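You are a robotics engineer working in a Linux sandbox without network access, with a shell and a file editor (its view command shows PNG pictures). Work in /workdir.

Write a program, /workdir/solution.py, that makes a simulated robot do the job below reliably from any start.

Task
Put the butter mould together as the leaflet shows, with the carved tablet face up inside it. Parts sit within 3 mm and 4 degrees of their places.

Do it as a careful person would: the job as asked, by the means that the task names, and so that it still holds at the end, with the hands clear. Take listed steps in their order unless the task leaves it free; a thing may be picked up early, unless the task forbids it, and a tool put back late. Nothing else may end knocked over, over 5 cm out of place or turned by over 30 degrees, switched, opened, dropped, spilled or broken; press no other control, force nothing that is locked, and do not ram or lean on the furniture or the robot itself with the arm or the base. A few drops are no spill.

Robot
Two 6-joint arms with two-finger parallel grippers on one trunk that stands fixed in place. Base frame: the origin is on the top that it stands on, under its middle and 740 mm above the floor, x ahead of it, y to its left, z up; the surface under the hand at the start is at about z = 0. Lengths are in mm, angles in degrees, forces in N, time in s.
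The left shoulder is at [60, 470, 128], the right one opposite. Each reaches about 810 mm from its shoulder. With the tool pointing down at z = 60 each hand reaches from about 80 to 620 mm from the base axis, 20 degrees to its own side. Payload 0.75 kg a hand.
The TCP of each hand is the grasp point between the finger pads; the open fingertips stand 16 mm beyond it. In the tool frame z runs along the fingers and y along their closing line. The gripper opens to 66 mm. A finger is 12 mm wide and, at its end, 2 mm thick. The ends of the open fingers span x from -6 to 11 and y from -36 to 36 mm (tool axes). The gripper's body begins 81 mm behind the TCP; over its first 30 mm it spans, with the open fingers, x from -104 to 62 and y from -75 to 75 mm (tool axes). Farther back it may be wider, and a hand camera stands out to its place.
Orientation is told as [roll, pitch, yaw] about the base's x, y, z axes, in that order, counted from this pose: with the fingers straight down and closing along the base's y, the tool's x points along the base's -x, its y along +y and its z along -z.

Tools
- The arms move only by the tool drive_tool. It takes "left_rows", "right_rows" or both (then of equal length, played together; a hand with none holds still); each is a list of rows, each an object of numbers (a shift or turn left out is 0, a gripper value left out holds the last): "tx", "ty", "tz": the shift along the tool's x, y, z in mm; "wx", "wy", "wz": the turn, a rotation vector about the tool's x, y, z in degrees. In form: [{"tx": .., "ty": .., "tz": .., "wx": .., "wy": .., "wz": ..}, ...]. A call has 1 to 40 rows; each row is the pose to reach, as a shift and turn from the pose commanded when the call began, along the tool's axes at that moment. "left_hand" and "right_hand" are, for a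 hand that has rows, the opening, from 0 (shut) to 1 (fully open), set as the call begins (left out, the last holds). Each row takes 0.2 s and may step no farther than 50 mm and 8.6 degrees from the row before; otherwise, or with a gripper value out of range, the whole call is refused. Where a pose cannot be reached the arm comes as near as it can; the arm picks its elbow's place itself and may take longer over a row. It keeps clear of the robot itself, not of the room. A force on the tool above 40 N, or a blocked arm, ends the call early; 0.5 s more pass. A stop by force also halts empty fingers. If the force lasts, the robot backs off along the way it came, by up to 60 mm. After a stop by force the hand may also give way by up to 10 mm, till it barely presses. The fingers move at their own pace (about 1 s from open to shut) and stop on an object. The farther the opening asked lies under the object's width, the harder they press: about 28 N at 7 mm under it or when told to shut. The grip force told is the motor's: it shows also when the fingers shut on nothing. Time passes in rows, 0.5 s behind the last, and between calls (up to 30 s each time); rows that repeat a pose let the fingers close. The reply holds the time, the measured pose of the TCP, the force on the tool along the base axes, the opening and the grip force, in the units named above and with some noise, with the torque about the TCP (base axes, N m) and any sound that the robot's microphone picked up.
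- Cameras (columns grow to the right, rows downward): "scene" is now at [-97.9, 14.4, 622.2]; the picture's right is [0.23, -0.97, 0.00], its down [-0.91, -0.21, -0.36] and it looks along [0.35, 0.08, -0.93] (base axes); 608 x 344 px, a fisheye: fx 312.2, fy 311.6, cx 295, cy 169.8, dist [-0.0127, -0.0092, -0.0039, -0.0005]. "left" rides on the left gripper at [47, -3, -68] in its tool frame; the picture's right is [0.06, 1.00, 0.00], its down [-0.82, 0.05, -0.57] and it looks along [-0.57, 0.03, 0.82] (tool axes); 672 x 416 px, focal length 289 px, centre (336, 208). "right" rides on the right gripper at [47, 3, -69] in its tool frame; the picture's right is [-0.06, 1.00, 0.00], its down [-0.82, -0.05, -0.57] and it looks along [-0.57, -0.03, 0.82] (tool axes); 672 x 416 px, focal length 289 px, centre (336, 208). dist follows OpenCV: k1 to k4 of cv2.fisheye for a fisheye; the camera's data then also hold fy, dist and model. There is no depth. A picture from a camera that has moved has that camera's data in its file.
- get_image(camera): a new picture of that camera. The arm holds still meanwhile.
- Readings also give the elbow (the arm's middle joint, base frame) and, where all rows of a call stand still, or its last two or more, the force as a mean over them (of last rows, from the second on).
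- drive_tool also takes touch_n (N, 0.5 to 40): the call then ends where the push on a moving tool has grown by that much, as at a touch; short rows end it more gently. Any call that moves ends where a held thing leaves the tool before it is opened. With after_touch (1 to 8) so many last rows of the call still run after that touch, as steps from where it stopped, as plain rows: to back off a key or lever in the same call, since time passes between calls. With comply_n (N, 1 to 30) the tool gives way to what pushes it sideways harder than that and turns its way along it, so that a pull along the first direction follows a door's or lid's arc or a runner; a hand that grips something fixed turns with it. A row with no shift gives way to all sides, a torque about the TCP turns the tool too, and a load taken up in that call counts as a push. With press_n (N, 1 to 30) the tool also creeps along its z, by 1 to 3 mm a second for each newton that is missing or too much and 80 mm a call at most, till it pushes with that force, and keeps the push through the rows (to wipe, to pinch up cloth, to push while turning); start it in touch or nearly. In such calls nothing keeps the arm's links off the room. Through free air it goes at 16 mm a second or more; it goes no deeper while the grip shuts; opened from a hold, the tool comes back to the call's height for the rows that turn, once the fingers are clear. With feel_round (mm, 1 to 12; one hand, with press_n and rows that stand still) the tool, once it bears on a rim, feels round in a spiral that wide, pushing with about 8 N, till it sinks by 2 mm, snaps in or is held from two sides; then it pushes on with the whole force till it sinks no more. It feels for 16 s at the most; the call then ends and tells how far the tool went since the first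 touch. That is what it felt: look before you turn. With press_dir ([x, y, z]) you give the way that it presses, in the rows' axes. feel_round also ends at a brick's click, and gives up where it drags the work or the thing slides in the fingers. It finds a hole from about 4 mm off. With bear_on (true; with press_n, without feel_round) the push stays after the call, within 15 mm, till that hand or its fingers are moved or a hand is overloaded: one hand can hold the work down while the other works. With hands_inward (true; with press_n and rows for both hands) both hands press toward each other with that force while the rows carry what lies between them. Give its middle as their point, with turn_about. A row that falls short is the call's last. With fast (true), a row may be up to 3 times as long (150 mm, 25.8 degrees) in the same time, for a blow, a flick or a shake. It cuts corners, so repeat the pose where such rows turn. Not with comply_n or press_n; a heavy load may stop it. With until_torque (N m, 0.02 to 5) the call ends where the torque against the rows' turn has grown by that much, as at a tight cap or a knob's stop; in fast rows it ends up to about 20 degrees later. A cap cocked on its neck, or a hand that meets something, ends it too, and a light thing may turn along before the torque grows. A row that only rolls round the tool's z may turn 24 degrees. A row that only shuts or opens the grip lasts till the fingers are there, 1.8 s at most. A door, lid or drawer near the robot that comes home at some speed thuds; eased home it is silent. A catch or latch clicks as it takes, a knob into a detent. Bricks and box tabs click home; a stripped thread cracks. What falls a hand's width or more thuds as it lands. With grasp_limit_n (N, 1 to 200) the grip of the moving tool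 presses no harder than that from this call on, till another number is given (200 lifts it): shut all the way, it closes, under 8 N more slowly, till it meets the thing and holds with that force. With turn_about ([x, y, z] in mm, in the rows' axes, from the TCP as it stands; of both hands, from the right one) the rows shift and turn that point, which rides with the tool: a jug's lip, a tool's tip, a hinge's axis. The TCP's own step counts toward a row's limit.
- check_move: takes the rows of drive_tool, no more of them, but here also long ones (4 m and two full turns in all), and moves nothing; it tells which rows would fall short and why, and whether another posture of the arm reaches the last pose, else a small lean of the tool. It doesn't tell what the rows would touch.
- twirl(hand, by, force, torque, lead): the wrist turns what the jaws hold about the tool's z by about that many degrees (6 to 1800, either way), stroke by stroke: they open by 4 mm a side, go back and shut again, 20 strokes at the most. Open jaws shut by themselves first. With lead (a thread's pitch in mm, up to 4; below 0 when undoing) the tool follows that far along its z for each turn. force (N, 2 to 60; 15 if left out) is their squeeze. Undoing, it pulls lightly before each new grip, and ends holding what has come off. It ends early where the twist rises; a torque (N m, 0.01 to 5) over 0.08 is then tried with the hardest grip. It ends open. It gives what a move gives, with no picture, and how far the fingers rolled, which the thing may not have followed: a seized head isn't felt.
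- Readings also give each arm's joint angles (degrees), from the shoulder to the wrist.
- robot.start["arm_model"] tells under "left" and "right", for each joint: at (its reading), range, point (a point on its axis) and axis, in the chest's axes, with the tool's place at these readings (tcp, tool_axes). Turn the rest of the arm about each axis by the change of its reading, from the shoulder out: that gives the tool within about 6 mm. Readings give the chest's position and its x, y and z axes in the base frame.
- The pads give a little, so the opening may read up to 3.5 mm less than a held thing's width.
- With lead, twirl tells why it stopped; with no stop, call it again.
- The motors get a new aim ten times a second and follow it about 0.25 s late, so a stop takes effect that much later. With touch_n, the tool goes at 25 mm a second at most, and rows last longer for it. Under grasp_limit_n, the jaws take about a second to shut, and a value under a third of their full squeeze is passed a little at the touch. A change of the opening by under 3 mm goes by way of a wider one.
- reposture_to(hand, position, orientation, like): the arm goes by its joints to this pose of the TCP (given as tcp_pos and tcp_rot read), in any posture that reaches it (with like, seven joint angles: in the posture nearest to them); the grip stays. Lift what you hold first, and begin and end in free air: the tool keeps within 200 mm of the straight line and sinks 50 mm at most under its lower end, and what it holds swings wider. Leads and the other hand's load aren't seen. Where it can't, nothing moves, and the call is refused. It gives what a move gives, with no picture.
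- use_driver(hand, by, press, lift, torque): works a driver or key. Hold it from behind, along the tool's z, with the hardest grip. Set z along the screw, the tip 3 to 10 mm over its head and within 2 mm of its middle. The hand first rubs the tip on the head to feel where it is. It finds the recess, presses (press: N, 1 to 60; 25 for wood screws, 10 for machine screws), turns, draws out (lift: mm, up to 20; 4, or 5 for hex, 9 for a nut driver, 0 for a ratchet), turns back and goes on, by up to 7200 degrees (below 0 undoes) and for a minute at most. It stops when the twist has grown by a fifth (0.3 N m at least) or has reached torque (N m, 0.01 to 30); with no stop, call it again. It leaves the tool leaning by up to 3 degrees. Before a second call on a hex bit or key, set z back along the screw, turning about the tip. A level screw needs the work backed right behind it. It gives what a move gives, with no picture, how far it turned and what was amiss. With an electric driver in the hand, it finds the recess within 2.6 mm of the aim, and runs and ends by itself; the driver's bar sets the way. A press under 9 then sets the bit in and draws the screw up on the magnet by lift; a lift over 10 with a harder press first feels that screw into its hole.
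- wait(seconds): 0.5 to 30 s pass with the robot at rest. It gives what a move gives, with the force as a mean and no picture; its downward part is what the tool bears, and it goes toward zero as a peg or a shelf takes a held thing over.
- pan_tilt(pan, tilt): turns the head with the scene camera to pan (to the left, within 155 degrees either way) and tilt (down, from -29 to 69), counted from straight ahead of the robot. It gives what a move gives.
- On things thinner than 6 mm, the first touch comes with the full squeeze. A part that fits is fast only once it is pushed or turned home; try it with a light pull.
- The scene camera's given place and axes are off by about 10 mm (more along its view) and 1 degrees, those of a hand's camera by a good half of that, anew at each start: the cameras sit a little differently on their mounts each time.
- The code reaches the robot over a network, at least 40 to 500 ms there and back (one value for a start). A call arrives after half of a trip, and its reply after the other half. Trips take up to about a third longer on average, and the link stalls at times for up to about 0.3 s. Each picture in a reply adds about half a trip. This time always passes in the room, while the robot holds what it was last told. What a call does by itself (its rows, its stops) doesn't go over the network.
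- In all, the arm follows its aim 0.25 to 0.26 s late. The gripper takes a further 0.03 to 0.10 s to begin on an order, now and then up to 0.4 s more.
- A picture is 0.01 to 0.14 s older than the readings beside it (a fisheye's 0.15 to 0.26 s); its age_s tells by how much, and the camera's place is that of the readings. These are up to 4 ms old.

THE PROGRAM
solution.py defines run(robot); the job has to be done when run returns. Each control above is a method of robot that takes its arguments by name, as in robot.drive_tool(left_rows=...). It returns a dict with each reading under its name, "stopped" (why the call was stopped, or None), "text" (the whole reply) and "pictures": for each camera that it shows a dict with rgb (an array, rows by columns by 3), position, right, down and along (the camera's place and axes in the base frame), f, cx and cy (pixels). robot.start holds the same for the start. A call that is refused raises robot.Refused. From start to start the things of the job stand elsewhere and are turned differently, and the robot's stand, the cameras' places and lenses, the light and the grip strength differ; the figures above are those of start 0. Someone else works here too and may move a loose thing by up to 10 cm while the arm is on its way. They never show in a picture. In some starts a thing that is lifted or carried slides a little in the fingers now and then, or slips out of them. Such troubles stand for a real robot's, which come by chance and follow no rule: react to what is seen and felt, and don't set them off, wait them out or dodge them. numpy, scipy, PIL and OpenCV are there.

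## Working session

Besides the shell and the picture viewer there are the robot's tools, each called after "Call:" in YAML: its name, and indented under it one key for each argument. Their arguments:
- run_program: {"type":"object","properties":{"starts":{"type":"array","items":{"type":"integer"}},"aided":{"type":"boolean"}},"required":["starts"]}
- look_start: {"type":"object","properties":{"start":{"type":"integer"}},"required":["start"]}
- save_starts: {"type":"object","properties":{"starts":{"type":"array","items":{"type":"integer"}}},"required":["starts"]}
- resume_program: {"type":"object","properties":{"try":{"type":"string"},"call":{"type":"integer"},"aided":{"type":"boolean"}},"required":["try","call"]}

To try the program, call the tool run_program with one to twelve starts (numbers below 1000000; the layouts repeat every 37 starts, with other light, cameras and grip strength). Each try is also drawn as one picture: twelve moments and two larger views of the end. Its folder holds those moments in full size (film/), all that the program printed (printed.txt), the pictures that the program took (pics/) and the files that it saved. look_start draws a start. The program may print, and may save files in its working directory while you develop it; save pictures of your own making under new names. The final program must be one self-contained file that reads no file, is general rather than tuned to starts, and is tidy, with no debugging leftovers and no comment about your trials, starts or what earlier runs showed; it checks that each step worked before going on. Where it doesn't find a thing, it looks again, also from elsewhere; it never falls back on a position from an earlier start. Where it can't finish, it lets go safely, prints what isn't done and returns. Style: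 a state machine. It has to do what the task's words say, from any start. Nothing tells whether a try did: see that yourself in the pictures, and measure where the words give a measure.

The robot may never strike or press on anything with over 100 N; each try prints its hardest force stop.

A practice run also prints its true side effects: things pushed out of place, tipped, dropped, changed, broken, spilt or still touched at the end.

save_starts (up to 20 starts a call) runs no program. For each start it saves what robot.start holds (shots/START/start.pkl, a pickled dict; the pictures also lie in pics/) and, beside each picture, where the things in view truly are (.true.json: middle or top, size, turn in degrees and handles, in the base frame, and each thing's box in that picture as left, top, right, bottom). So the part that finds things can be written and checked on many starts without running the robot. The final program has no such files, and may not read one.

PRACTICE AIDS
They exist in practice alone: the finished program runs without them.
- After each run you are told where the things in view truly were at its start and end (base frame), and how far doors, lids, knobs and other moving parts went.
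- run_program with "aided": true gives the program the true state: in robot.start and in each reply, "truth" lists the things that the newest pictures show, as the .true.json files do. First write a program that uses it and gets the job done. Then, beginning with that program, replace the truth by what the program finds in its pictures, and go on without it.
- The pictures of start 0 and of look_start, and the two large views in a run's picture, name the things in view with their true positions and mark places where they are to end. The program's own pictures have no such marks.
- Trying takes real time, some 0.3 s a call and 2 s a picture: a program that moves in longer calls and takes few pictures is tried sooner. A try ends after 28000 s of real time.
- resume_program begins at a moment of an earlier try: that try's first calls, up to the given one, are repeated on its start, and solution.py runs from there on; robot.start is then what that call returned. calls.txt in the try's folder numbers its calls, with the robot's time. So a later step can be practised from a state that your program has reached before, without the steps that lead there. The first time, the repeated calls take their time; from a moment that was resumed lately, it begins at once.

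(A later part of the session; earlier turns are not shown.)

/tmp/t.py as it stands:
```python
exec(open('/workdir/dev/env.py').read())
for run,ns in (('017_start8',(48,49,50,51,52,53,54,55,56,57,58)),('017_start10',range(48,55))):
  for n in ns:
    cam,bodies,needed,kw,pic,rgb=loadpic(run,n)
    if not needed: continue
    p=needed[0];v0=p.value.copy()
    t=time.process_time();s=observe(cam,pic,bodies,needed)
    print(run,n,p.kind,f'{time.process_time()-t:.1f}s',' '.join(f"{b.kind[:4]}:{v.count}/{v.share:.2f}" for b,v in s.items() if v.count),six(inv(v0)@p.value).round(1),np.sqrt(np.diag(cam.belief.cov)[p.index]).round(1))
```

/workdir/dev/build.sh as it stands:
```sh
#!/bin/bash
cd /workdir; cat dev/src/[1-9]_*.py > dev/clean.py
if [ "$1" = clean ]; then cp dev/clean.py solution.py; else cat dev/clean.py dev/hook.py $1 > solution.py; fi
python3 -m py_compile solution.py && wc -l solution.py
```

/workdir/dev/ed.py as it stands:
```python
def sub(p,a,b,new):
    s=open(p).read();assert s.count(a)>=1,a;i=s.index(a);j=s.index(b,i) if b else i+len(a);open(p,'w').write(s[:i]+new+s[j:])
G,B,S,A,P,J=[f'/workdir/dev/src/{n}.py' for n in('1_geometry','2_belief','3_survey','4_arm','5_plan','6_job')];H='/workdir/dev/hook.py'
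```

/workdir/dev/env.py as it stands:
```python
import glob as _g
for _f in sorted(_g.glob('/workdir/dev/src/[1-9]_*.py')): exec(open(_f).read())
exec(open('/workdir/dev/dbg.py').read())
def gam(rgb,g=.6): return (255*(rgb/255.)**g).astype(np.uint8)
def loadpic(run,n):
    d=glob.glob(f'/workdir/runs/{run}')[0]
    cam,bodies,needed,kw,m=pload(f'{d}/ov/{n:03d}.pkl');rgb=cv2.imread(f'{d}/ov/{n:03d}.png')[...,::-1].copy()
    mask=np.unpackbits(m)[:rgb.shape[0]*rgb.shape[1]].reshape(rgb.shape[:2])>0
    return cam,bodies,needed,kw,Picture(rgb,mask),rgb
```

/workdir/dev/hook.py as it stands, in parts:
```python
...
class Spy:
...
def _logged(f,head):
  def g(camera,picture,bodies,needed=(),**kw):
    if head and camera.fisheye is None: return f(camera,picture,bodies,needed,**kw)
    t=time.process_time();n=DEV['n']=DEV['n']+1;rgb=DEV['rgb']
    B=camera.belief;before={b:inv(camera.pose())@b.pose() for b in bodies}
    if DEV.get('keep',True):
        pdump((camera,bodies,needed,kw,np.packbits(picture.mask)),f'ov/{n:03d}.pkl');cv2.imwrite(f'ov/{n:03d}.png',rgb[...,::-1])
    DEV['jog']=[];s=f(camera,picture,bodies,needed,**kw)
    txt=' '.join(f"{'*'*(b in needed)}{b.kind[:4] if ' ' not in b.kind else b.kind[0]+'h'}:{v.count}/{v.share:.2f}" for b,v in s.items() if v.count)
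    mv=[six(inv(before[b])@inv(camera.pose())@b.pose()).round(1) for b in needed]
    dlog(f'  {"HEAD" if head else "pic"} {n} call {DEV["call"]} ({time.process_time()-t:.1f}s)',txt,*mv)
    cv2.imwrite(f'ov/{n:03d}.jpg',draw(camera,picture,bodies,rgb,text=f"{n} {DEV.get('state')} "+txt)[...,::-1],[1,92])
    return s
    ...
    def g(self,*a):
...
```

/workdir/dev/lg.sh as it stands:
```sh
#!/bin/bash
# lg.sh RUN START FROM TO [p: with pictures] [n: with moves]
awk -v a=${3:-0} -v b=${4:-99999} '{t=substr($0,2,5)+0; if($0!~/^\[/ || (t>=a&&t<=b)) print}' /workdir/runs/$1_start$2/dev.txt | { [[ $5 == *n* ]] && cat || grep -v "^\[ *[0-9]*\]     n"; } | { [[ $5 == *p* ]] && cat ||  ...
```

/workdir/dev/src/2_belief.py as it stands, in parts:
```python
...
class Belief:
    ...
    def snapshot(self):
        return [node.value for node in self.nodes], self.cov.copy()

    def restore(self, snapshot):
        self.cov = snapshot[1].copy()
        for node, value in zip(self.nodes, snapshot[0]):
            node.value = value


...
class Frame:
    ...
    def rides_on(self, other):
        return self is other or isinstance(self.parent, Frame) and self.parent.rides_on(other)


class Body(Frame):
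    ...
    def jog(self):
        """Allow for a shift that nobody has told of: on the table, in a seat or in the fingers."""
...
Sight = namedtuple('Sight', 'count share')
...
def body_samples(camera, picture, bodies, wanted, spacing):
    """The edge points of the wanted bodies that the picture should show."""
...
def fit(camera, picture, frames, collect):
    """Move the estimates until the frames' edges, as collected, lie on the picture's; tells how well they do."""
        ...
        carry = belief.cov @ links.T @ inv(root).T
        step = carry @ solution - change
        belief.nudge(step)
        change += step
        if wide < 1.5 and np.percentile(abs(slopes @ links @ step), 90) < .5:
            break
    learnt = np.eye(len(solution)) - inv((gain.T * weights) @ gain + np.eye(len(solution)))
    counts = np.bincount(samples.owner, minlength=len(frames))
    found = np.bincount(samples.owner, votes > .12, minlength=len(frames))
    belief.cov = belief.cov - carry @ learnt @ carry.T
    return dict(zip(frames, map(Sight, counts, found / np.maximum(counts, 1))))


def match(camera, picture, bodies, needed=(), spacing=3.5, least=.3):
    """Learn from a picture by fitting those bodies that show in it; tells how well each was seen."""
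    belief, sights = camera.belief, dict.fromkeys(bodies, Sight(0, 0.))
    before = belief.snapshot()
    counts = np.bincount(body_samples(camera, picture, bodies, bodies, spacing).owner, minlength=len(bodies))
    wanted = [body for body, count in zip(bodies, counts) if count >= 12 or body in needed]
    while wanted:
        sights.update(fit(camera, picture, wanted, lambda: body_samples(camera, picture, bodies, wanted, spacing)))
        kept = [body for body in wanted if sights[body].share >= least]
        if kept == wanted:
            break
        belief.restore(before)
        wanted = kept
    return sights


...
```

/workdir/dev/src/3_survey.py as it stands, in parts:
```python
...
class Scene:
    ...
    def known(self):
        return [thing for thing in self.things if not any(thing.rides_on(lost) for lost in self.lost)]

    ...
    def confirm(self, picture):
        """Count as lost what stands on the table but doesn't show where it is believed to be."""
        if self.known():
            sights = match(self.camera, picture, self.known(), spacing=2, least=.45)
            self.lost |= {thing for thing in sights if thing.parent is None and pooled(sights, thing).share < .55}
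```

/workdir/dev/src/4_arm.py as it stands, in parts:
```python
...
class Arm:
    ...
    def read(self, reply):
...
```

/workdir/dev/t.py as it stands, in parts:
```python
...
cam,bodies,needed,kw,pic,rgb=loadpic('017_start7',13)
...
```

View /workdir/pics/a.png

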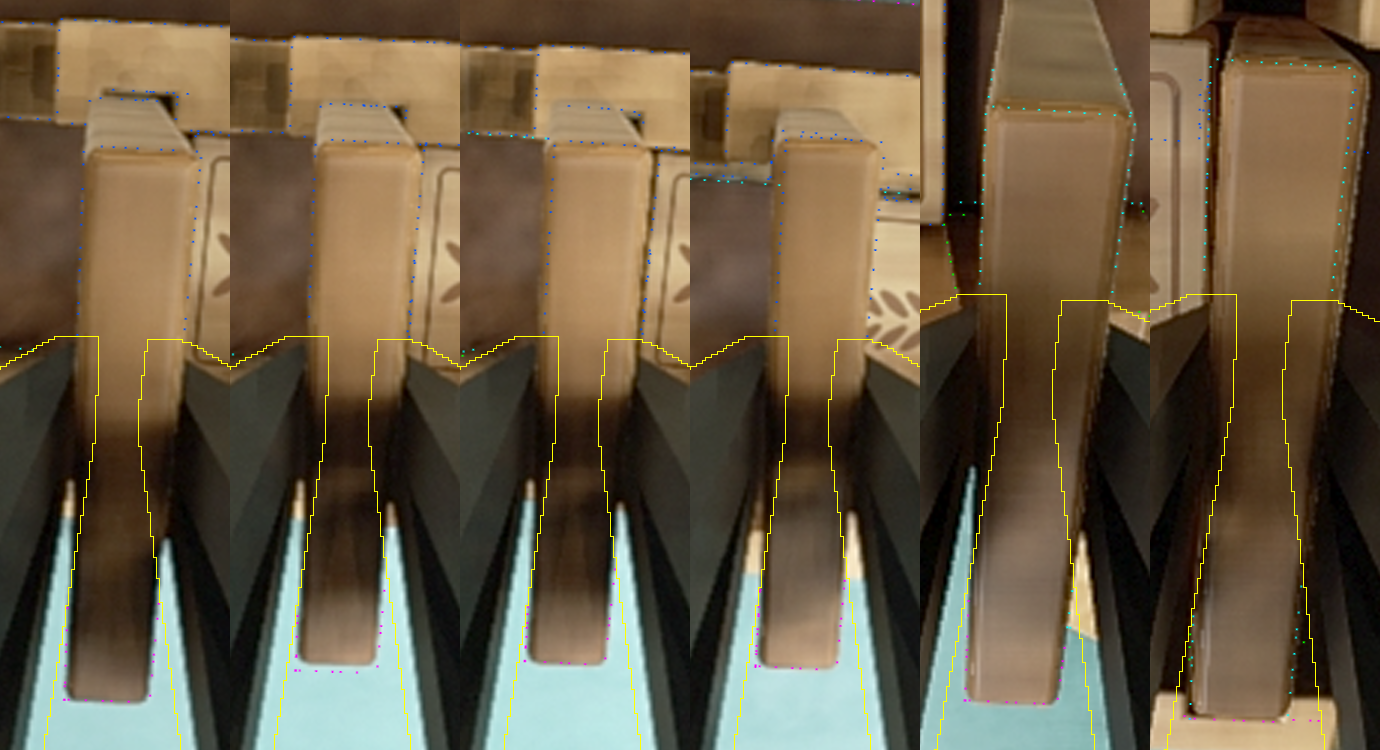

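```bash
cd /workdir; cat > /tmp/e.py <<'EOF'
exec(open('/workdir/dev/ed.py').read())
s=open(B).read();s=s[:s.index("def match(camera")]+'''def match(camera, picture, bodies, group, needed=(), spacing=3.5, least=.3):
    """Learn from a picture by fitting those of a group that show in it; tells how well each was seen."""
    belief, sights = camera.belief, dict.fromkeys(group, Sight(0, 0.))
    before = belief.snapshot()
    counts = np.bincount(body_samples(camera, picture, bodies, group, spacing).owner, minlength=len(group))
    wanted = [body for body, count in zip(group, counts) if count >= 12 or body in needed]
    while wanted:
        sights.update(fit(camera, picture, wanted, lambda: body_samples(camera, picture, bodies, wanted, spacing)))
        kept = [body for body in wanted if sights[body].share >= least]
        if kept == wanted:
            break
        belief.restore(before)
        wanted = kept
    return sights


def pooled(sights, thing):
    """How well a thing was seen, together with all that it carries."""
    own = [sight for body, sight in sights.items() if body.rides_on(thing)]
    count = sum(sight.count for sight in own)
    return Sight(count, sum(sight.count * sight.share for sight in own) / max(count, 1))


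def observe(camera, picture, bodies, needed):
    """Match the bodies. Where a needed one or a part in it fits badly, try if a shift explains the picture better."""
    belief, sights = camera.belief, {}

    def try_shift(thing, group, start, good, gain):
        first, kept = pooled(sights, thing), belief.snapshot()
        if first.share < good:
            belief.restore(start)
            thing.jog()
            trial = match(camera, picture, bodies, group, [thing])
            second = pooled(trial, thing)
            if second.share > first.share + gain and second.count > .6 * first.count:
                sights.update(trial)
            else:
                belief.restore(kept)

    for in_hand in (True, False):
        group = [body for body in bodies if body.rides_on(camera.parent) == in_hand]
        if group:
            before = belief.snapshot()
            sights.update(match(camera, picture, bodies, group, needed))
            for thing in [thing for thing in needed if thing in group]:
                try_shift(thing, group, before, .93, .06)
    for body in bodies:
        if body.parent in needed and sights[body].count > 60:
            try_shift(body, [body], belief.snapshot(), .7, .2)
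    return sights
''';open(B,'w').write(s)
sub(S,"match(self.camera, picture, self.known(), spacing",None,"match(self.camera, picture, self.known(), self.known(), spacing")
sub(B,"    found = np.bincount(samples.owner, votes > .12, minlength=len(frames))\n",None,"    found, whole = (np.bincount(samples.owner, samples.weight * hit, len(frames)) for hit in (votes > .12, 1))\n")
sub(B,"found / np.maximum(counts, 1)",None,"found / np.maximum(whole, 1)")
sub(H,"  def g(camera,picture,bodies,needed=(),**kw):","    t=time","  def g(camera,picture,bodies,*rest,**kw):\n    if head and camera.fisheye is None: return f(camera,picture,bodies,*rest,**kw)\n    needed=() if head else rest[0]\n")
sub(H,"s=f(camera,picture,bodies,needed,**kw)",None,"s=f(camera,picture,bodies,*rest,**kw)")
EOF
python3 /tmp/e.py; dev/build.sh; python3 /tmp/t.py 2>&1 | cut -c1-220
cat > /tmp/t3.py <<'EOF'
exec(open('/workdir/dev/env.py').read())
import collections,re
R=collections.defaultdict(list)
for run in ('017_start11','017_start6','013_start2'):
  for f in sorted(glob.glob(f'/workdir/runs/{run}/ov/*.pkl'))[::3]:
    n=int(f[-7:-4]);cam,bodies,needed,kw,pic,rgb=loadpic(run,n)
    if cam.fisheye is not None:
        s=match(cam,pic,bodies,bodies,**kw)
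        for b in s:
            if b.parent is None:R['head',b.kind].append(pooled(s,b).share)
    else:
        s=observe(cam,pic,bodies,needed)
        for b in needed:R['held' if b.rides_on(cam.parent) else 'need',b.kind].append(pooled(s,b).share)
for k in sorted(R):print(k,len(R[k]),np.percentile(R[k],[0,10,50]).round(2))
EOF
python3 /tmp/t3.py
```

```text
1801 solution.py
017_start8 48 end 1.3s end:82/0.84 base:256/0.89 side:144/0.98 end :42/0.97 tabl:56/0.93 side:294/0.96 side:186/0.96 [-0.2 -0.  -0.2  0.   0.1  0.2] [0.3 0.6 0.4 0.6 0.3 0.2]
017_start8 49 end 1.0s end:82/0.90 base:208/0.95 side:119/0.99 end :104/0.95 tabl:88/0.99 side:279/0.97 side:169/0.93 [0.  0.  0.4 0.  0.  0.1] [0.3 0.6 0.3 0.6 0.2 0.2]
017_start8 50 end 0.7s end:82/0.89 base:212/0.93 side:123/0.98 end :87/1.00 tabl:130/0.99 side:299/0.96 side:179/0.93 [-0.2 -0.1  0.3 -0.1  0.2  0. ] [0.3 0.4 0.3 0.4 0.2 0.2]
017_start8 51 end 0.9s end:79/0.78 base:211/0.95 side:115/0.99 end :105/0.91 tabl:122/0.94 side:287/0.96 side:183/0.93 [-1.3 -0.1 -7.  -0.1  1.1 -0.1] [0.3 0.4 0.4 0.4 0.3 0.2]
017_start8 52 end 0.9s end:80/0.92 base:211/0.93 side:123/0.98 end :136/0.97 tabl:160/0.96 side:281/0.96 side:180/0.96 end:13/0.85 [-0.  -0.   0.4  0.   0.1 -0. ] [0.3 0.2 0.4 0.2 0.3 0.2]
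017_start8 53 end 1.6s end:78/0.84 base:197/0.96 side:13/0.92 tabl:53/1.00 side:309/0.95 side:84/0.91 [ 0.9 -0.5 -1.3  0.  -1.   0.6] [1.6 0.4 1.  0.4 1.5 0.2]
017_start8 54 end 3.0s end:81/0.89 base:274/0.94 side:194/1.00 end :69/0.95 tabl:83/0.99 side:353/0.81 side:193/0.90 [-2.9  0.  -1.  -0.1  3.3  0.3] [0.3 0.4 0.4 0.4 0.3 0.2]
017_start8 55 end 0.9s end:85/0.91 base:234/0.91 side:143/0.98 end :106/0.97 tabl:74/0.99 side:298/0.94 side:158/0.93 [-0.1  0.   0.1 -0.   0.1  0.1] [0.3 0.3 0.3 0.3 0.3 0.2]
017_start8 56 end 3.2s end:80/0.86 base:265/0.96 side:60/1.00 end :47/0.86 tabl:118/1.00 side:434/0.86 side:126/0.96 [-2.5 -0.  -0.3  0.   3.  -0. ] [1.4 0.4 0.7 0.4 1.5 0.2]
017_start8 57 end 2.9s end:77/0.88 base:254/0.96 side:39/1.00 end :71/0.91 tabl:116/1.00 side:448/0.88 side:105/0.95 [-1.3 -0.  -0.3  0.   1.3 -0.1] [1.6 0.5 0.8 0.5 1.8 0.2]
017_start8 58 end 2.6s end:95/0.95 base:250/0.90 side:31/1.00 end :88/0.95 tabl:109/0.99 side:439/0.90 side:63/0.94 [-0.8 -0.2  0.1 -0.1  0.9 -0. ] [1.6 0.2 0.7 0.2 1.8 0.2]
017_start10 48 end 0.2s end :165/0.99 ramm:19/0.83 end:110/0.95 [-0.3  0.   0.1 -0.   0.5  0. ] [0.9 0.6 0.6 0.6 0.8 0.2]
017_start10 49 end 1.3s end:89/0.88 base:98/0.93 tabl:58/1.00 side:275/0.94 side:220/0.92 [ 1.9 -0.2  3.3 -0.1 -1.8 -0.2] [0.2 0.5 0.3 0.5 0.2 0.2]
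017_start10 50 end 0.7s end:88/0.93 base:71/0.94 tabl:99/1.00 side:231/0.97 side:258/0.91 [ 0.3 -0.1  0.5 -0.2 -0.1  0.1] [0.2 0.4 0.3 0.4 0.2 0.2]
017_start10 51 end 0.5s end:88/0.97 base:73/0.93 tabl:100/1.00 side:197/0.93 side:262/0.93 [ 0.1 -0.1  0.4 -0.2  0.   0. ] [0.2 0.4 0.3 0.4 0.2 0.2]
017_start10 52 end 3.7s end:77/0.86 base:70/0.54 ramm:18/0.94 tabl:95/0.79 side:167/0.97 side:58/0.42 [-3.  -0.   2.1  0.1  5.9 -0.3] [0.9 0.5 0.5 0.5 0.8 0.2]
017_start10 53 end 4.2s end:81/0.78 base:67/1.00 ramm:27/0.87 tabl:270/0.98 side:330/0.93 side:79/0.88 [-1.7 -0.1  1.6  0.   5.4  0.1] [0.9 0.6 0.5 0.6 0.9 0.2]
017_start10 54 end 5.0s end:81/0.82 base:170/0.80 ramm:33/0.96 tabl:216/0.93 side:318/0.84 side:88/0.87 [-0.1  0.1 -0.1  0.2  1.7  0.3] [1.6 1.1 0.8 1.1 1.7 0.2]
('head', 'base') 19 [0.83 0.84 0.9 ]
('head', 'clamp') 30 [0.82 0.83 0.87]
('head', 'end holder') 19 [0.86 0.87 0.89]
('head', 'rammer') 18 [0.78 0.81 0.85]
('head', 'side holder') 19 [0.65 0.67 0.9 ]
('head', 'tablet') 5 [0.77 0.83 0.98]
('held', 'base') 1 [1. 1. 1.]
('held', 'clamp') 14 [0.72 0.74 0.79]
('held', 'end') 13 [0.76 0.85 0.91]
('held', 'rammer') 21 [0.5  0.62 0.67]
('held', 'side') 12 [0.74 0.78 0.92]
('held', 'tablet') 8 [0.95 0.96 0.97]
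('need', 'base') 71 [0.05 0.5  0.91]
('need', 'clamp') 6 [0.84 0.88 0.93]
('need', 'end') 8 [0.92 0.94 0.97]
('need', 'rammer') 1 [0.99 0.99 0.99]
('need', 'side') 6 [0.95 0.95 0.96]
('need', 'tablet') 2 [0.97 0.97 0.98]
```

Call:
run_program:
  starts: [12,13,14,15,16,17]
  aided: true

```text
start 12: the program ran to its end; ended at 624 s after 301 calls; force stops 0; side effects: none; picture: runs/019_start12/film.png
truly, at the start (base frame, mm): butter mould base middle [135.0, -69.0, 14.0], turned -94.0 degrees; carved tablet middle [268.0, -170.0, 9.0], turned -99.0 degrees; grooved side middle [39.0, 256.0, 38.0], turned -118.0 degrees; end board middle [293.0, 267.0, 34.0], turned -86.0 degrees; wooden clamp middle [275.0, -401.0, 23.0], turned -108.0 degrees; grooved side middle [88.0, 230.0, 38.0], turned -118.0 degrees; end board middle [301.0, 171.0, 34.0], turned -86.0 degrees; wooden clamp middle [-11.0, -218.0, 23.0], turned 150.0 degrees; butter rammer middle [263.0, -315.0, 32.0], turned -17.0 degrees; leaflet middle [457.0, -107.0, 133.0], turned -89.0 degrees; end holder middle [297.0, 219.0, 8.0], turned -86.0 degrees; side holder middle [63.0, 243.0, 8.0], turned -118.0 degrees
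truly, at the end (base frame, mm): butter mould base middle [175.0, -25.0, 14.0], turned -104.0 degrees; carved tablet middle [175.0, -24.0, 30.0], turned -104.0 degrees; grooved side middle [143.0, -16.0, 51.0], turned -104.0 degrees; end board middle [188.0, 28.0, 55.0], turned 166.0 degrees; wooden clamp middle [193.0, 47.0, 76.0], turned -104.0 degrees; grooved side middle [207.0, -32.0, 51.0], turned 76.0 degrees; end board middle [161.0, -77.0, 55.0], turned -14.0 degrees; wooden clamp middle [158.0, -96.0, 76.0], turned 76.0 degrees; butter rammer middle [174.0, -26.0, 97.0], turned 76.0 degrees; end holder middle [296.0, 221.0, 8.0], turned -85.0 degrees
The butter mould is together.
cpu 97 real 1233

start 13: the program ran to its end; ended at 805 s after 307 calls; force stops 0; side effects: none; picture: runs/019_start13/film.png
truly, at the start (base frame, mm): butter mould base middle [328.0, -98.0, 14.0], turned 119.0 degrees; carved tablet middle [321.0, -496.0, 9.0], turned -21.0 degrees; grooved side middle [173.0, 242.0, 38.0], turned -76.0 degrees; end board middle [492.0, 242.0, 34.0], turned -105.0 degrees; wooden clamp middle [92.0, -131.0, 23.0], turned 41.0 degrees; grooved side middle [227.0, 256.0, 38.0], turned -76.0 degrees; end board middle [467.0, 149.0, 34.0], turned -105.0 degrees; wooden clamp middle [413.0, -308.0, 23.0], turned 11.0 degrees; butter rammer middle [298.0, -351.0, 32.0], turned -50.0 degrees; end holder middle [479.0, 195.0, 8.0], turned -105.0 degrees; side holder middle [200.0, 249.0, 8.0], turned -76.0 degrees; leaflet middle [589.0, -135.0, 133.0], turned -88.0 degrees
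truly, at the end (base frame, mm): butter mould base middle [221.0, -7.0, 14.0], turned 165.0 degrees; carved tablet middle [221.0, -7.0, 30.0], turned -15.0 degrees; grooved side middle [212.0, -39.0, 51.0], turned -15.0 degrees; end board middle [169.0, 7.0, 55.0], turned -105.0 degrees; wooden clamp middle [150.0, 13.0, 76.0], turned 165.0 degrees; grooved side middle [230.0, 25.0, 51.0], turned 165.0 degrees; end board middle [274.0, -22.0, 55.0], turned -105.0 degrees; wooden clamp middle [293.0, -26.0, 76.0], turned -15.0 degrees; butter rammer middle [221.0, -8.0, 97.0], turned -15.0 degrees; side holder middle [200.0, 251.0, 8.0], turned -76.0 degrees
The butter mould is together.
cpu 105 real 1414

start 14: the program ran to its end; ended at 1008 s after 451 calls; force stops 0; side effects: none; picture: runs/019_start14/film.png
truly, at the start (base frame, mm): butter mould base middle [375.0, 175.0, 14.0], turned -117.0 degrees; carved tablet middle [163.0, 136.0, 9.0], turned -33.0 degrees; grooved side middle [258.0, 460.0, 38.0], turned -86.0 degrees; end board middle [432.0, 478.0, 34.0], turned -96.0 degrees; wooden clamp middle [239.0, -150.0, 23.0], turned -36.0 degrees; grooved side middle [314.0, 464.0, 38.0], turned -86.0 degrees; end board middle [421.0, 383.0, 34.0], turned -96.0 degrees; wooden clamp middle [213.0, -33.0, 23.0], turned -141.0 degrees; butter rammer middle [355.0, -54.0, 32.0], turned 75.0 degrees; side holder middle [286.0, 462.0, 8.0], turned -86.0 degrees; end holder middle [427.0, 431.0, 8.0], turned -96.0 degrees; leaflet middle [613.0, 225.0, 133.0], turned -88.0 degrees
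truly, at the end (base frame, mm): butter mould base middle [346.0, 89.0, 14.0], turned 165.0 degrees; carved tablet middle [346.0, 89.0, 30.0], turned -15.0 degrees; grooved side middle [337.0, 57.0, 51.0], turned -15.0 degrees; end board middle [294.0, 104.0, 55.0], turned -105.0 degrees; wooden clamp middle [417.0, 69.0, 76.0], turned -15.0 degrees; grooved side middle [355.0, 121.0, 51.0], turned 165.0 degrees; end board middle [398.0, 76.0, 55.0], turned -105.0 degrees; wooden clamp middle [274.0, 108.0, 76.0], turned 165.0 degrees; butter rammer middle [299.0, -413.0, 32.0], turned 97.0 degrees; side holder middle [284.0, 462.0, 8.0], turned -86.0 degrees; end holder middle [426.0, 431.0, 8.0], turned -96.0 degrees
634s lift out rammer
652s AIM rammer the base is not where it was seen
681s SURVEY rammer not found: base
703s SURVEY rammer not found: base
725s SURVEY rammer not found: base
747s SURVEY rammer not found: base
769s SURVEY rammer not found: base
791s SURVEY rammer not found: base
813s SURVEY rammer not found: base
835s SURVEY rammer not found: base
856s SURVEY rammer not found: base
878s SURVEY rammer not found: base
901s SURVEY rammer not found: base
923s SURVEY rammer not found: base
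946s SURVEY rammer not found: base
968s SURVEY rammer not found: base
Not in place: rammer (not found: base).
cpu 178 real 1963

start 15: the program ran to its end; ended at 962 s after 377 calls; force stops 0; side effects: none; picture: runs/019_start15/film.png
truly, at the start (base frame, mm): butter mould base middle [295.0, -20.0, 14.0], turned 20.0 degrees; carved tablet middle [297.0, -358.0, 9.0], turned -13.0 degrees; grooved side middle [197.0, 254.0, 38.0], turned -119.0 degrees; end board middle [375.0, 265.0, 34.0], turned -96.0 degrees; wooden clamp middle [252.0, -166.0, 23.0], turned -104.0 degrees; grooved side middle [246.0, 227.0, 38.0], turned -119.0 degrees; end board middle [365.0, 170.0, 34.0], turned -96.0 degrees; wooden clamp middle [272.0, -488.0, 23.0], turned -58.0 degrees; butter rammer middle [430.0, -294.0, 32.0], turned 6.0 degrees; end holder middle [370.0, 217.0, 8.0], turned -96.0 degrees; leaflet middle [571.0, 68.0, 133.0], turned -91.0 degrees; side holder middle [221.0, 240.0, 8.0], turned -119.0 degrees
truly, at the end (base frame, mm): butter mould base middle [214.0, -16.0, 14.0], turned -1.0 degrees; carved tablet middle [213.0, -16.0, 30.0], turned -1.0 degrees; grooved side middle [214.0, -49.0, 51.0], turned -1.0 degrees; end board middle [268.0, -16.0, 55.0], turned -91.0 degrees; wooden clamp middle [288.0, -17.0, 76.0], turned 179.0 degrees; grooved side middle [214.0, 17.0, 51.0], turned 179.0 degrees; end board middle [160.0, -15.0, 55.0], turned -91.0 degrees; wooden clamp middle [140.0, -16.0, 76.0], turned -1.0 degrees; butter rammer middle [213.0, -15.0, 97.0], turned -1.0 degrees; side holder middle [221.0, 241.0, 8.0], turned -119.0 degrees; end holder middle [372.0, 217.0, 8.0], turned -96.0 degrees
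421s CHECK end the side does not sit right
The butter mould is together.
cpu 170 real 1753

start 16: the program ran to its end; ended at 655 s after 304 calls; force stops 0; side effects: none; picture: runs/019_start16/film.png
truly, at the start (base frame, mm): butter mould base middle [313.0, -25.0, 14.0], turned 179.0 degrees; carved tablet middle [167.0, -250.0, 9.0], turned 0.0 degrees; grooved side middle [155.0, 243.0, 38.0], turned -64.0 degrees; end board middle [334.0, 225.0, 34.0], turned -83.0 degrees; wooden clamp middle [268.0, -265.0, 23.0], turned -160.0 degrees; grooved side middle [205.0, 268.0, 38.0], turned -64.0 degrees; end board middle [346.0, 130.0, 34.0], turned -83.0 degrees; wooden clamp middle [254.0, -413.0, 23.0], turned -132.0 degrees; butter rammer middle [120.0, -32.0, 32.0], turned -124.0 degrees; end holder middle [340.0, 178.0, 8.0], turned -83.0 degrees; side holder middle [180.0, 256.0, 8.0], turned -64.0 degrees; leaflet middle [573.0, 46.0, 133.0], turned -101.0 degrees
truly, at the end (base frame, mm): butter mould base middle [313.0, -26.0, 14.0], turned 179.0 degrees; carved tablet middle [313.0, -27.0, 30.0], turned -1.0 degrees; grooved side middle [312.0, -59.0, 51.0], turned -1.0 degrees; end board middle [367.0, -27.0, 55.0], turned -91.0 degrees; wooden clamp middle [239.0, -25.0, 76.0], turned 179.0 degrees; grooved side middle [314.0, 7.0, 51.0], turned 179.0 degrees; end board middle [259.0, -26.0, 55.0], turned -91.0 degrees; wooden clamp middle [387.0, -27.0, 76.0], turned 179.0 degrees; butter rammer middle [314.0, -27.0, 97.0], turned 179.0 degrees; side holder middle [180.0, 257.0, 8.0], turned -64.0 degrees
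403s CHECK end the side does not sit right
The butter mould is together.
cpu 130 real 1218

start 17: the program ran to its end; ended at 752 s after 304 calls; force stops 0; side effects: none; picture: runs/019_start17/film.png
truly, at the start (base frame, mm): butter mould base middle [211.0, -60.0, 14.0], turned -67.0 degrees; carved tablet middle [280.0, -412.0, 9.0], turned 96.0 degrees; grooved side middle [162.0, 219.0, 38.0], turned -53.0 degrees; end board middle [381.0, 216.0, 34.0], turned -100.0 degrees; wooden clamp middle [127.0, -242.0, 23.0], turned -113.0 degrees; grooved side middle [207.0, 252.0, 38.0], turned -53.0 degrees; end board middle [364.0, 121.0, 34.0], turned -100.0 degrees; wooden clamp middle [363.0, -271.0, 23.0], turned -102.0 degrees; butter rammer middle [398.0, -62.0, 32.0], turned 63.0 degrees; end holder middle [373.0, 168.0, 8.0], turned -100.0 degrees; side holder middle [185.0, 236.0, 8.0], turned -53.0 degrees; leaflet middle [573.0, -70.0, 133.0], turned -91.0 degrees
truly, at the end (base frame, mm): butter mould base middle [211.0, -1.0, 14.0], turned -13.0 degrees; carved tablet middle [211.0, -1.0, 30.0], turned 167.0 degrees; grooved side middle [203.0, -34.0, 51.0], turned -13.0 degrees; end board middle [263.0, -14.0, 55.0], turned -103.0 degrees; wooden clamp middle [282.0, -19.0, 76.0], turned 167.0 degrees; grooved side middle [218.0, 31.0, 51.0], turned 167.0 degrees; end board middle [158.0, 11.0, 55.0], turned -103.0 degrees; wooden clamp middle [138.0, 16.0, 76.0], turned -13.0 degrees; butter rammer middle [212.0, -1.0, 97.0], turned -13.0 degrees; side holder middle [184.0, 237.0, 8.0], turned -54.0 degrees
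The butter mould is together.
cpu 127 real 1303
```

```bash
cd /workdir; for s in 12 13 14 15 16 17; do echo == $s; grep "RESULT\|SEATED" runs/019_start$s/dev.txt | sed 's/  */ /g; s/\[ /[/g; s/\. / /g' | awk '/RESULT/{printf "%s", $0} /SEATED/{sub(/.*SEATED [a-z]*/,""); print " |" $0}' | sed 's/RESULT //; s/RELEASE looks //' | cut -c1-215; done
```

```text
== 12
[117] tablet 2 true (0.0, 0) [0.7 0.1 0.3 0.2 -0.2 -0.3] hand [-0.4 0 -0.8 0 -0.4 -0.3] | [0.5 0.2 0.5 -0 -0.3 -0.3] true (0.0, 0) others []
[197] side 2 true (0.0, 0) [0.2 -0.1 0 -0.1 -0 -0 ] hand [-0 0.1 0.2 0.2 1 -0 ] | [0.4 0.2 0.1 0.6 0 -0 ] true (0.0, 0) others [np.float64(1.0)]
[269] side 2 true (0.0, 0) [-0.2 -0.5 0.5 0.2 -0.1 0 ] hand [-1 0 0.2 0.2 0.3 -0 ] | [-0.2 -0.5 0.7 -0.1 -0.2 0 ] true (0.0, 0) others [np.float64(1.3), np.float64(0.9)]
[351] end 2 true (0.0, 0) [1.7 -0.6 -1 -0.2 -0.2 0.1] hand [-0.2 -0.1 1.8 -0.3 0.9 -0.3] | [1 -0.7 -0.8 0.2 0.1 -0.1] true (0.0, 0) others [np.float64(0.8), np.float64(0.7), np.float64(0.9)]
[415] end 2 true (0.0, 0) [-3.1 0.6 -1 0.3 1.6 0.2] hand [-4 -0.1 -0.2 0.1 -2.7 -0.3] | [-1.5 0.7 -0.8 -0.2 0.8 0.2] true (0.0, 0) others [np.float64(0.9), np.float64(0.7), np.float64(1.0), np.float64(1.2)]
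[487] clamp 2 true (0.0, 0) [-1.7 0.4 -1.1 -0.3 1.7 -0.3] hand [0.4 0 1.6 -0.1 -4.1 -0.3] | [-0.4 0.3 -0.2 -0.4 1 -0 ] true (0.0, 0) others [np.float64(1.3), np.float64(0.9), np.float64(0.6), np.float64(1.0), np.flo
[547] clamp 2 true (0.0, 0) [-0.9 -0.1 -1.5 0.1 2.7 -0.6] hand [1.4 0 2.7 0 -6.8 0.4] | [0 -0.3 -1.2 -0.2 0 0.4] true (0.0, 0) others [np.float64(1.3), np.float64(0.8), np.float64(0.9), np.float64(0.5), np.float64(0
[612] rammer 2 true (0.0, 0) [1.4 -0.3 0.4 0.4 0.3 0.1] hand [-0.8 -0.1 2.3 -0.2 0.2 -4.3] | [1.6 -0.6 -1.1 -0.1 0.1 0.1] true (0.0, 0) others [np.float64(1.3), np.float64(0.6), np.float64(0.5), np.float64(0.7), np.
== 13
[158] tablet 2 true (0.0, 1) [-0.5 -0.7 0.5 -0.6 0.1 0.1] hand [0.4 -0.1 0.7 0.1 -0.1 0.2] | [0.3 -0.4 1 -0 0.2 0.1] true (0.0, 0) others []
[240] side 2 true (0.0, 1) [0.7 -0.5 -0 0.6 0 0.1] hand [-0.3 -0.1 -0.4 -0.2 0.3 -0.3] | [0.9 0.2 -0.4 0.5 -0.2 -0 ] true (0.0, 0) others [np.float64(0.7)]
[324] side 2 true (0.0, 0) [-0.8 -0.3 -0.1 0.5 0 -0.2] hand [0.2 -0 1.1 0.3 0.4 0.1] | [-0.1 1 -0.3 0.8 -0 0.1] true (0.0, 0) others [np.float64(0.3), np.float64(0.3)]
[424] end 2 true (0.0, 0) [-1 0.1 -0.8 -0.2 -0.4 -0.3] hand [-1.4 -0.1 0.6 -0.2 -0.4 -0.1] | [-0 -0.7 -0.1 -0.2 0.9 -0.1] true (0.0, 0) others [np.float64(0.9), np.float64(0.7), np.float64(0.8)]
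[520] end 2 true (0.0, 1) [0.4 -0.3 0.5 0.4 -1.2 -0.2] hand [0.2 -0 0 -0.2 -0 -0.5] | [0.8 -0.4 0.4 0.4 -0.2 -0 ] true (0.0, 0) others [np.float64(0.5), np.float64(1.4), np.float64(0.7), np.float64(1.4)]
[595] clamp 2 true (0.0, 0) [1.5 -0.7 -1.5 -0.5 -1.7 -0.1] hand [1.1 0.1 0.5 0.1 -3.3 0.2] | [0.8 -0.7 -0.7 0.1 0.3 -0 ] true (0.0, 0) others [np.float64(0.4), np.float64(0.7), np.float64(1.1), np.float64(1.3), np.f
[680] clamp 2 true (0.0, 0) [-1.7 -0.6 -0.6 -0.1 0.6 0 ] hand [0.9 0 1 0 -3 0.2] | [-0.7 -0.1 -0.5 0.2 -0.1 0.1] true (0.0, 0) others [np.float64(0.4), np.float64(0.8), np.float64(0.5), np.float64(1.2), np.float64(0
[776] rammer 2 true (0.0, 0) [-0.5 -0.4 0.5 -0.7 0.2 -0.5] hand [1 -0 1.4 -0 -1.2 -0.1] | [-0.4 -0.5 0.3 -2 -0.9 0.6] true (0.0, 0) others [np.float64(0.4), np.float64(1.0), np.float64(0.9), np.float64(2.3), np.floa
== 14
[116] tablet 2 true (0.0, 0) [-1.3 0.3 0.3 0.1 0.2 -0.1] hand [0.4 0 0.1 0 0.6 0.1] | [-0.4 0.3 0.8 0.2 0.2 -0.1] true (0.0, 0) others []
[182] side 2 true (0.0, 0) [-1 -0.1 -0.5 0.1 0.1 0.3] hand [-0.2 -0 0.5 -0.1 0.6 -0.2] | [-0.8 -0 -0.5 0.3 -0.1 0.1] true (0.0, 0) others [np.float64(1.2)]
[253] side 2 true (0.0, 1) [0.6 -0.6 0.1 0.6 0.1 -0.3] hand [-0.2 0 0.3 -0.1 1.2 0.2] | [0.9 0.3 0.2 0.5 -0 0.1] true (0.0, 0) others [np.float64(0.8), np.float64(1.0)]
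[339] end 2 true (0.0, 0) [-0.9 -0.5 -0.5 -0.2 -0.7 -0.2] hand [1.4 0.1 1.7 0.1 0.4 0.2] | [-0.8 -0.5 -1.8 0.3 -0.7 0.3] true (0.0, 0) others [np.float64(0.5), np.float64(0.8), np.float64(0.7)]
[420] end 2 true (0.0, 1) [0.5 -0.3 -1 -0.3 -1.2 -0.4] hand [2.3 0 -1.9 -0.2 -0.9 0.3] | [0.5 -0.7 -0 0.2 -0.2 -0 ] true (0.0, 0) others [np.float64(0.3), np.float64(0.9), np.float64(1.0), np.float64(1.9)]
[488] clamp 2 true (4.0, 6) [2.7 0.6 -1.5 0.2 0.3 -1.5] hand [0.7 -0.2 1.2 -0.1 -3.4 -0.1] | [0.6 -0.8 -0.3 -0.9 -0.7 -0.5] true (0.0, 0) others [np.float64(0.4), np.float64(0.9), np.float64(0.5), np.float64(2.4), n
[574] clamp 2 true (0.0, 0) [1.2 -1.4 -0.5 -0.3 -0.5 -0.9] hand [0.9 0 -3 0.3 0.5 -0.3] | [0.3 -1.1 -0.7 -0.7 0 -0.7] true (0.0, 0) others [np.float64(0.9), np.float64(1.5), np.float64(0.9), np.float64(1.9), np.floa
[634] rammer LIFT_OUT looks 1 true (18.0, 0) [2.7 0.7 19.1 -1.6 0.4 0.1] hand [-0.5 0.8 -2.9 1.1 -2.5 -0.3]
== 15
[134] tablet 2 true (0.0, 0) [-0.5 -0.5 0.4 0 -0 0.1] hand [0.5 -0.1 1.1 0.3 0.9 0.2] | [0.2 -0.4 1 0.2 0.3 0.2] true (0.0, 0) others []
[209] side 2 true (0.0, 0) [0.3 0.2 -0.3 0.6 0.1 0.1] hand [-0.2 0 -0.7 -0.1 -0.7 -0.3] | [0.2 0.1 -0.2 0.1 0.2 0.1] true (0.0, 0) others [np.float64(1.1)]
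[299] side 2 true (0.0, 1) [0.4 -0.8 0.2 0.3 0.2 -0.3] hand [-0.3 -0.1 2.2 -0.5 4.2 -0 ] | [0 -0.3 1.1 -0.1 0.4 0.1] true (0.0, 0) others [np.float64(0.2), np.float64(0.5)]
[400] end 4 true (21.0, 2) [0.3 -0.8 20.6 -0.1 1.6 -0.8] hand [1 0 0.8 -0.2 0.8 -0.2] | [-1.6 -2.7 21.7 -2.3 4.1 1.1] true (22.0, 3) others [np.float64(0.4), np.float64(14.3), np.float64(14.3)]
[476] side 6 true (0.0, 2) [-3.6 -1.7 0.3 -2.2 -0.2 2.3] hand [0.6 -0 -1.3 -0.4 -0.6 0.2] | [-0.4 -0.5 -0 -0.3 0.6 0.5] true (0.0, 0) others [np.float64(0.5)]
[526] side 7 true (0.0, 1) [-0.3 -0.1 -0.2 0 -0 0.4] hand [0.8 -0.1 1.2 -0.3 -0 -0.3] | [-0.3 -0.1 0 0.1 -0 0.2] true (0.0, 0) others [np.float64(1.1), np.float64(0.8)]
[566] end 8 true (1.0, 2) [-0.3 0.3 1.7 -0.2 -1.1 -0.7] hand [0.7 0.1 -0 0.1 -0.7 0.6] | [-0.1 0.1 1.9 -0.2 -1.3 -0.8] true (0.0, 0) others [np.float64(1.0), np.float64(0.6), np.float64(0.5)]
[670] end 2 true (0.0, 1) [0.2 -0.3 0.4 0.1 0.6 -0.2] hand [-0.7 -0 -1.5 0 0.7 0.1] | [-0.2 -0.4 -0.3 0.3 -0.2 -0.2] true (0.0, 0) others [np.float64(2.5), np.float64(6.5), np.float64(1.2), np.float64(1.4)]
[767] clamp 4 true (0.0, 0) [1.6 -0 -8.2 -0.1 -3.8 0.1] hand [2.3 -0.3 10.3 -0.3 -13.2 -0.4] | [0.4 -0.1 -0.4 -0.2 0.6 -0.1] true (0.0, 0) others [np.float64(1.2), np.float64(1.2), np.float64(0.5), np.float64(1.5), 
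[854] clamp 2 true (0.0, 0) [1.6 -1.1 -2.6 -0.2 -2.2 0.2] hand [2.8 -0.6 2 -0.1 -12.1 -0.5] | [0.4 -0.5 -1.4 -0.6 0.3 0.1] true (0.0, 0) others [np.float64(1.4), np.float64(0.5), np.float64(0.9), np.float64(1.6), np
[942] rammer 2 true (0.0, 0) [-1.5 2.7 1.2 1.7 0.3 -0.3] hand [0.7 -0.1 0.1 -0.7 -2.9 -0.2] | [-0.9 1.6 0.2 0.7 0 0.2] true (0.0, 0) others [np.float64(1.5), np.float64(1.0), np.float64(0.6), np.float64(1.2), np.flo
== 16
[74] tablet 2 true (0.0, 0) [0.2 0.6 0.7 -0.1 -0.1 -0.1] hand [1.7 -0.1 -2.3 -0.1 0.2 0.3] | [0.7 0.5 0.5 -0.2 0.1 0.1] true (0.0, 0) others []
[150] side 2 true (0.0, 0) [0.1 -0.3 -0.2 -0.2 0.2 0.2] hand [1 0 0.2 -0 -1.9 -0.2] | [0.3 -0.1 -0.2 0.2 0.1 0 ] true (0.0, 0) others [np.float64(1.2)]
[227] side 2 true (0.0, 1) [-0.2 -0.2 0.3 0.8 0.5 0.2] hand [-0.9 0 2.5 0.3 5 -0.1] | [-0 -0 0.1 0.2 -0 0.1] true (0.0, 0) others [np.float64(0.7), np.float64(0.3)]
[308] end 2 true (0.0, 0) [-2.8 -0.1 -1.4 0.2 2.2 0.1] hand [0.8 0.1 -0.6 -0.1 -2.1 -0.2] | [-1.4 -0.2 -1.5 0.2 1.1 0.2] true (0.0, 0) others [np.float64(0.8), np.float64(0.4), np.float64(0.3)]
[384] end 3 true (0.0, 1) [-2.2 -0.6 -1 -0.7 1.5 -0.1] hand [1.2 0.1 0.7 -0.2 -6.3 -0.5] | [-1.3 -2.3 -0.9 -2.3 0.1 -0.8] true (0.0, 0) others [np.float64(1.0), np.float64(7.5), np.float64(8.4), np.float64(1.8)]
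[436] side 4 true (0.0, 1) [0.5 0.6 -0 1.3 -0.1 -0.1] hand [-0.7 0.1 -0.5 0.7 0.3 -0.3] | [0 0.5 -0 0.4 0 -0.1] true (0.0, 0) others [np.float64(0.9), np.float64(0.9), np.float64(1.3), np.float64(1.6)]
[499] clamp 2 true (0.0, 0) [1.5 -0.3 1.2 0 0.1 0.2] hand [0.1 -0.1 -1.7 -0.2 0.3 0 ] | [0.5 -0.4 0.1 -0.1 0.3 0.3] true (0.0, 0) others [np.float64(0.8), np.float64(0.5), np.float64(1.1), np.float64(2.1), np.float6
[568] clamp 2 true (0.0, 0) [-0.2 -0.2 -1.6 -0.1 2.1 0 ] hand [-0.1 -0.2 0.5 -0 -6.6 -0.1] | [-0.2 -0.4 -2.5 0.5 -0.6 -0 ] true (0.0, 0) others [np.float64(0.4), np.float64(0.5), np.float64(1.9), np.float64(2.0), np
[640] rammer 2 true (0.0, 0) [1.6 -0 0.6 -1.1 -0.1 -0.1] hand [1.3 0.1 -3 1.2 -3 -0 ] | [1.1 -0.4 0.1 0.4 -0.3 -0 ] true (0.0, 0) others [np.float64(0.9), np.float64(0.9), np.float64(3.2), np.float64(1.2), np.float6
== 17
[143] tablet 2 true (0.0, 0) [-0.1 -0.2 0.4 0.4 0.2 -0.1] hand [-0.1 -0.1 0.5 -0.4 0.3 -0.1] | [-0.2 -0 0.1 0.1 -0.2 -0 ] true (0.0, 0) others []
[237] side 2 true (0.0, 0) [1 -0.4 -0.2 0.1 0 -0 ] hand [-0.3 -0.1 -0.1 -0.6 1 -0.1] | [0.5 0 0.2 0.3 0.1 -0 ] true (0.0, 0) others [np.float64(1.1)]
[331] side 2 true (0.0, 1) [-0.5 -1.1 -0.2 0.6 0 0 ] hand [2.2 0.1 1.5 0.9 0.2 -0.1] | [0 0.1 -0.4 0.3 -0.1 0 ] true (0.0, 0) others [np.float64(0.6), np.float64(0.8)]
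[413] end 2 true (0.0, 0) [-1 -0.1 -0.8 -0.1 -0.3 -0.3] hand [0.6 0.1 -0.7 0.2 0.8 -0 ] | [-1.2 -0.5 -0 0.2 -0.4 0.1] true (0.0, 0) others [np.float64(1.5), np.float64(0.8), np.float64(0.5)]
[509] end 2 true (0.0, 0) [0.3 0.5 -0.2 -0 1.4 0.1] hand [0.1 0.1 -0.3 0 -2 0.3] | [0.5 0.3 -0.7 -0 0.9 -0.1] true (0.0, 0) others [np.float64(2.4), np.float64(0.6), np.float64(0.8), np.float64(1.6)]
[580] clamp 2 true (0.0, 1) [-0.4 0.6 0.2 0.2 0.7 0.2] hand [1.1 0 1.3 1.2 -0.4 0.2] | [-0.6 0.6 -0.6 1 0.1 0.7] true (0.0, 0) others [np.float64(1.6), np.float64(0.7), np.float64(1.0), np.float64(1.4), np.float64(1
[663] clamp 2 true (0.0, 1) [1.2 -0.7 -4.2 -0.6 -1.6 -0.4] hand [3.1 -0.2 4.6 1.3 -12.5 0.2] | [1.6 -0.4 -1.3 -0.5 -0.4 0 ] true (0.0, 0) others [np.float64(1.7), np.float64(0.6), np.float64(0.8), np.float64(1.1), n
[736] rammer 2 true (0.0, 0) [1.3 2.7 0.6 1.8 -0.2 0.1] hand [0.9 0.1 -2.8 0.1 -2.6 0.2] | [0.8 1.8 -0.2 0.8 0 -0 ] true (0.0, 0) others [np.float64(1.4), np.float64(1.1), np.float64(0.5), np.float64(0.9), np.float6
```

```bash
cd /workdir; dev/lg.sh 019 14 585 685 p
```

```text
[ 587] HEAD 85 call 286 (0.2s) base:195/0.84 sh:286/0.96 eh:156/0.96 ramm:123/0.86 tabl:19/0.46 clam:88/0.80 clam:73/0.93 side:84/0.91 side:81/0.81 end:29/0.74 end:24/0.47
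[ 587] HEAD 86 call 286 (0.2s) base:194/0.84 sh:286/0.96 eh:156/0.96 ramm:123/0.86 tabl:19/0.46 clam:89/0.80 clam:73/0.89 side:84/0.91 side:82/0.83 end:29/0.81 end:24/0.47
[ 587] CHOOSE call 286
[ 587] plan right rammer cost 3.3 grasp [ -0. -1. 54. -20. -20. -88.] at [352. -58. 0.] seat [ 0. 0. 65. 0. 0. 180.]
[ 587] INSPECT call 286 right rammer w 65.9
[ 593] pic 87 call 288 (0.4s) base:121/0.97 *ramm:204/1.00 tabl:28/1.00 clam:121/0.87 side:71/0.97 side:120/0.95 end:73/0.98 [-0.8 0.1 -0.6 -0.1 0.1 0.2]
[ 593] plan right rammer cost 3.3 grasp [ -0. -1. 54. -20. -20. -88.] at [352. -58. 0.] seat [ 0. 0. 65. 0. 0. 180.]
[ 593] GRASP call 288 right rammer w 65.9
[ 598] pic 88 call 291 (0.3s) base:155/0.72 *ramm:117/1.00 clam:47/0.85 side:82/0.97 end:30/0.93 [-0.5 0.8 0.5 0.1 -0. 0. ]
[ 606] CARRY call 295 right rammer w 27.3
[ 612] pic 89 call 297 (1.4s) *ramm:401/0.83 *base:27/0.97 tabl:49/0.98 clam:28/0.97 clam:60/0.99 side:86/0.96 end:63/0.96 end:24/0.96 [ 0.2 -0.1 0.9 -1.1 0.2 0. ] [ 0.5 -0.1 -0.1 0. 0.1 -0.3]
[ 612] in hand [-0.6 0.4 -2.4 0.2 -1.4 -0.3] errors [-0.7 -0.1 0.7 1.8 0.5 3.3]
[ 612] AIM call 297 right rammer w 27.3
[ 618] pic 90 call 300 (2.2s) *ramm:401/0.86 sh:26/0.91 tabl:17/0.17 clam:106/1.00 clam:49/0.72 side:36/0.86 end:25/0.60 [ 0. 0.2 0.1 0.2 0.2 -0. ] [-1.1 3.7 -0. -0.1 0.1 -0.5]
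[ 626] pic 91 call 303 (3.4s) *ramm:403/0.82 sh:31/0.83 tabl:15/0.52 clam:117/0.96 clam:77/0.83 side:97/0.36 end:30/0.79 [ 0. -0.1 0.1 -0.1 0.1 -0. ] [ 0.9 2.6 -0.1 0.1 0. 1. ]
[ 626] ENTER call 303 right rammer w 27.3
[ 634] pic 92 call 305 (2.8s) *ramm:323/0.85 eh:45/0.88 clam:126/0.96 clam:135/0.93 side:122/0.89 [-0.4 -0.9 0.3 -1.2 0.5 -0.3] [-0. 0.4 0.2 0. 0. -0.4]
[ 634] touch [ 2.7 0.7 19.1 -1.6 0.4 0.1] [20.1 18.7 19.5 18.1] true (18.0, 0)
[ 634] SEAT call 305 right rammer w 27.1
[ 634] RESULT rammer LIFT_OUT looks 1 true (18.0, 0) [ 2.7 0.7 19.1 -1.6 0.4 0.1] hand [-0.5 0.8 -2.9 1.1 -2.5 -0.3]
[ 634] LIFT_OUT call 305 right rammer w 27.1
[ 640] AIM call 307 right rammer w 27.1
[ 644] pic 93 call 309 (3.5s) *ramm:322/0.83 sh:17/0.88 tabl:2/0.00 clam:59/0.73 clam:120/0.76 side:136/0.34 end:15/0.53 end:13/0.84 [-0.1 -0.4 0.1 -0.6 0.2 -0.1] [ 0.8 5.4 -0.4 -0. -0.1 -0.3]
[ 652] pic 94 call 312 (2.6s) *ramm:322/0.87 sh:16/0.87 clam:69/0.84 clam:135/0.70 side:127/0.21 end:28/0.64 [-0. -0.1 0.1 -0.2 0.1 -0. ] [-0.3 0.1 -0.1 0. 0. -0. ]
[ 652] RECOVER call 312 right rammer w 27.1 Missing('the base is not where it was seen')
[ 652] RETREAT call 312 right rammer w 27.1
[ 657] SURVEY call 313
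[ 664] HEAD 95 call 315 (0.4s) base:194/0.40 sh:286/0.96 eh:156/0.96 ramm:101/0.69 tabl:19/0.25 clam:90/0.41 clam:73/0.41 side:85/0.27 side:78/0.50 end:29/0.68 end:23/0.46
[ 664] HEAD 96 call 315 (0.7s) base:197/0.14 sh:286/0.96 eh:156/0.96 ramm:100/0.71 clam:75/0.40 clam:93/0.22 side:79/0.53 side:81/0.34 end:32/0.34 end:30/0.45
[ 672] HEAD 97 call 318 (0.1s) sh:286/0.97 eh:156/0.96 ramm:15/0.67
[ 672] HEAD 98 call 318 (0.5s) base:198/0.17 sh:286/0.97 eh:156/0.96 ramm:13/0.76 clam:75/0.67 clam:93/0.23 side:80/0.44 side:81/0.34 end:30/0.26 end:30/0.51
[ 681] HEAD 99 call 321 (0.1s) sh:286/0.96 eh:156/0.96 ramm:119/0.58
[ 681] HEAD 100 call 321 (0.5s) base:196/0.16 sh:286/0.96 eh:156/0.96 ramm:119/0.62 clam:75/0.39 clam:93/0.25 side:81/0.42 side:81/0.33 end:30/0.32 end:31/0.59
[ 681] RECOVER call 321 right rammer w 26.7 Trouble('not found: base')
[ 681] SURVEY call 321
```

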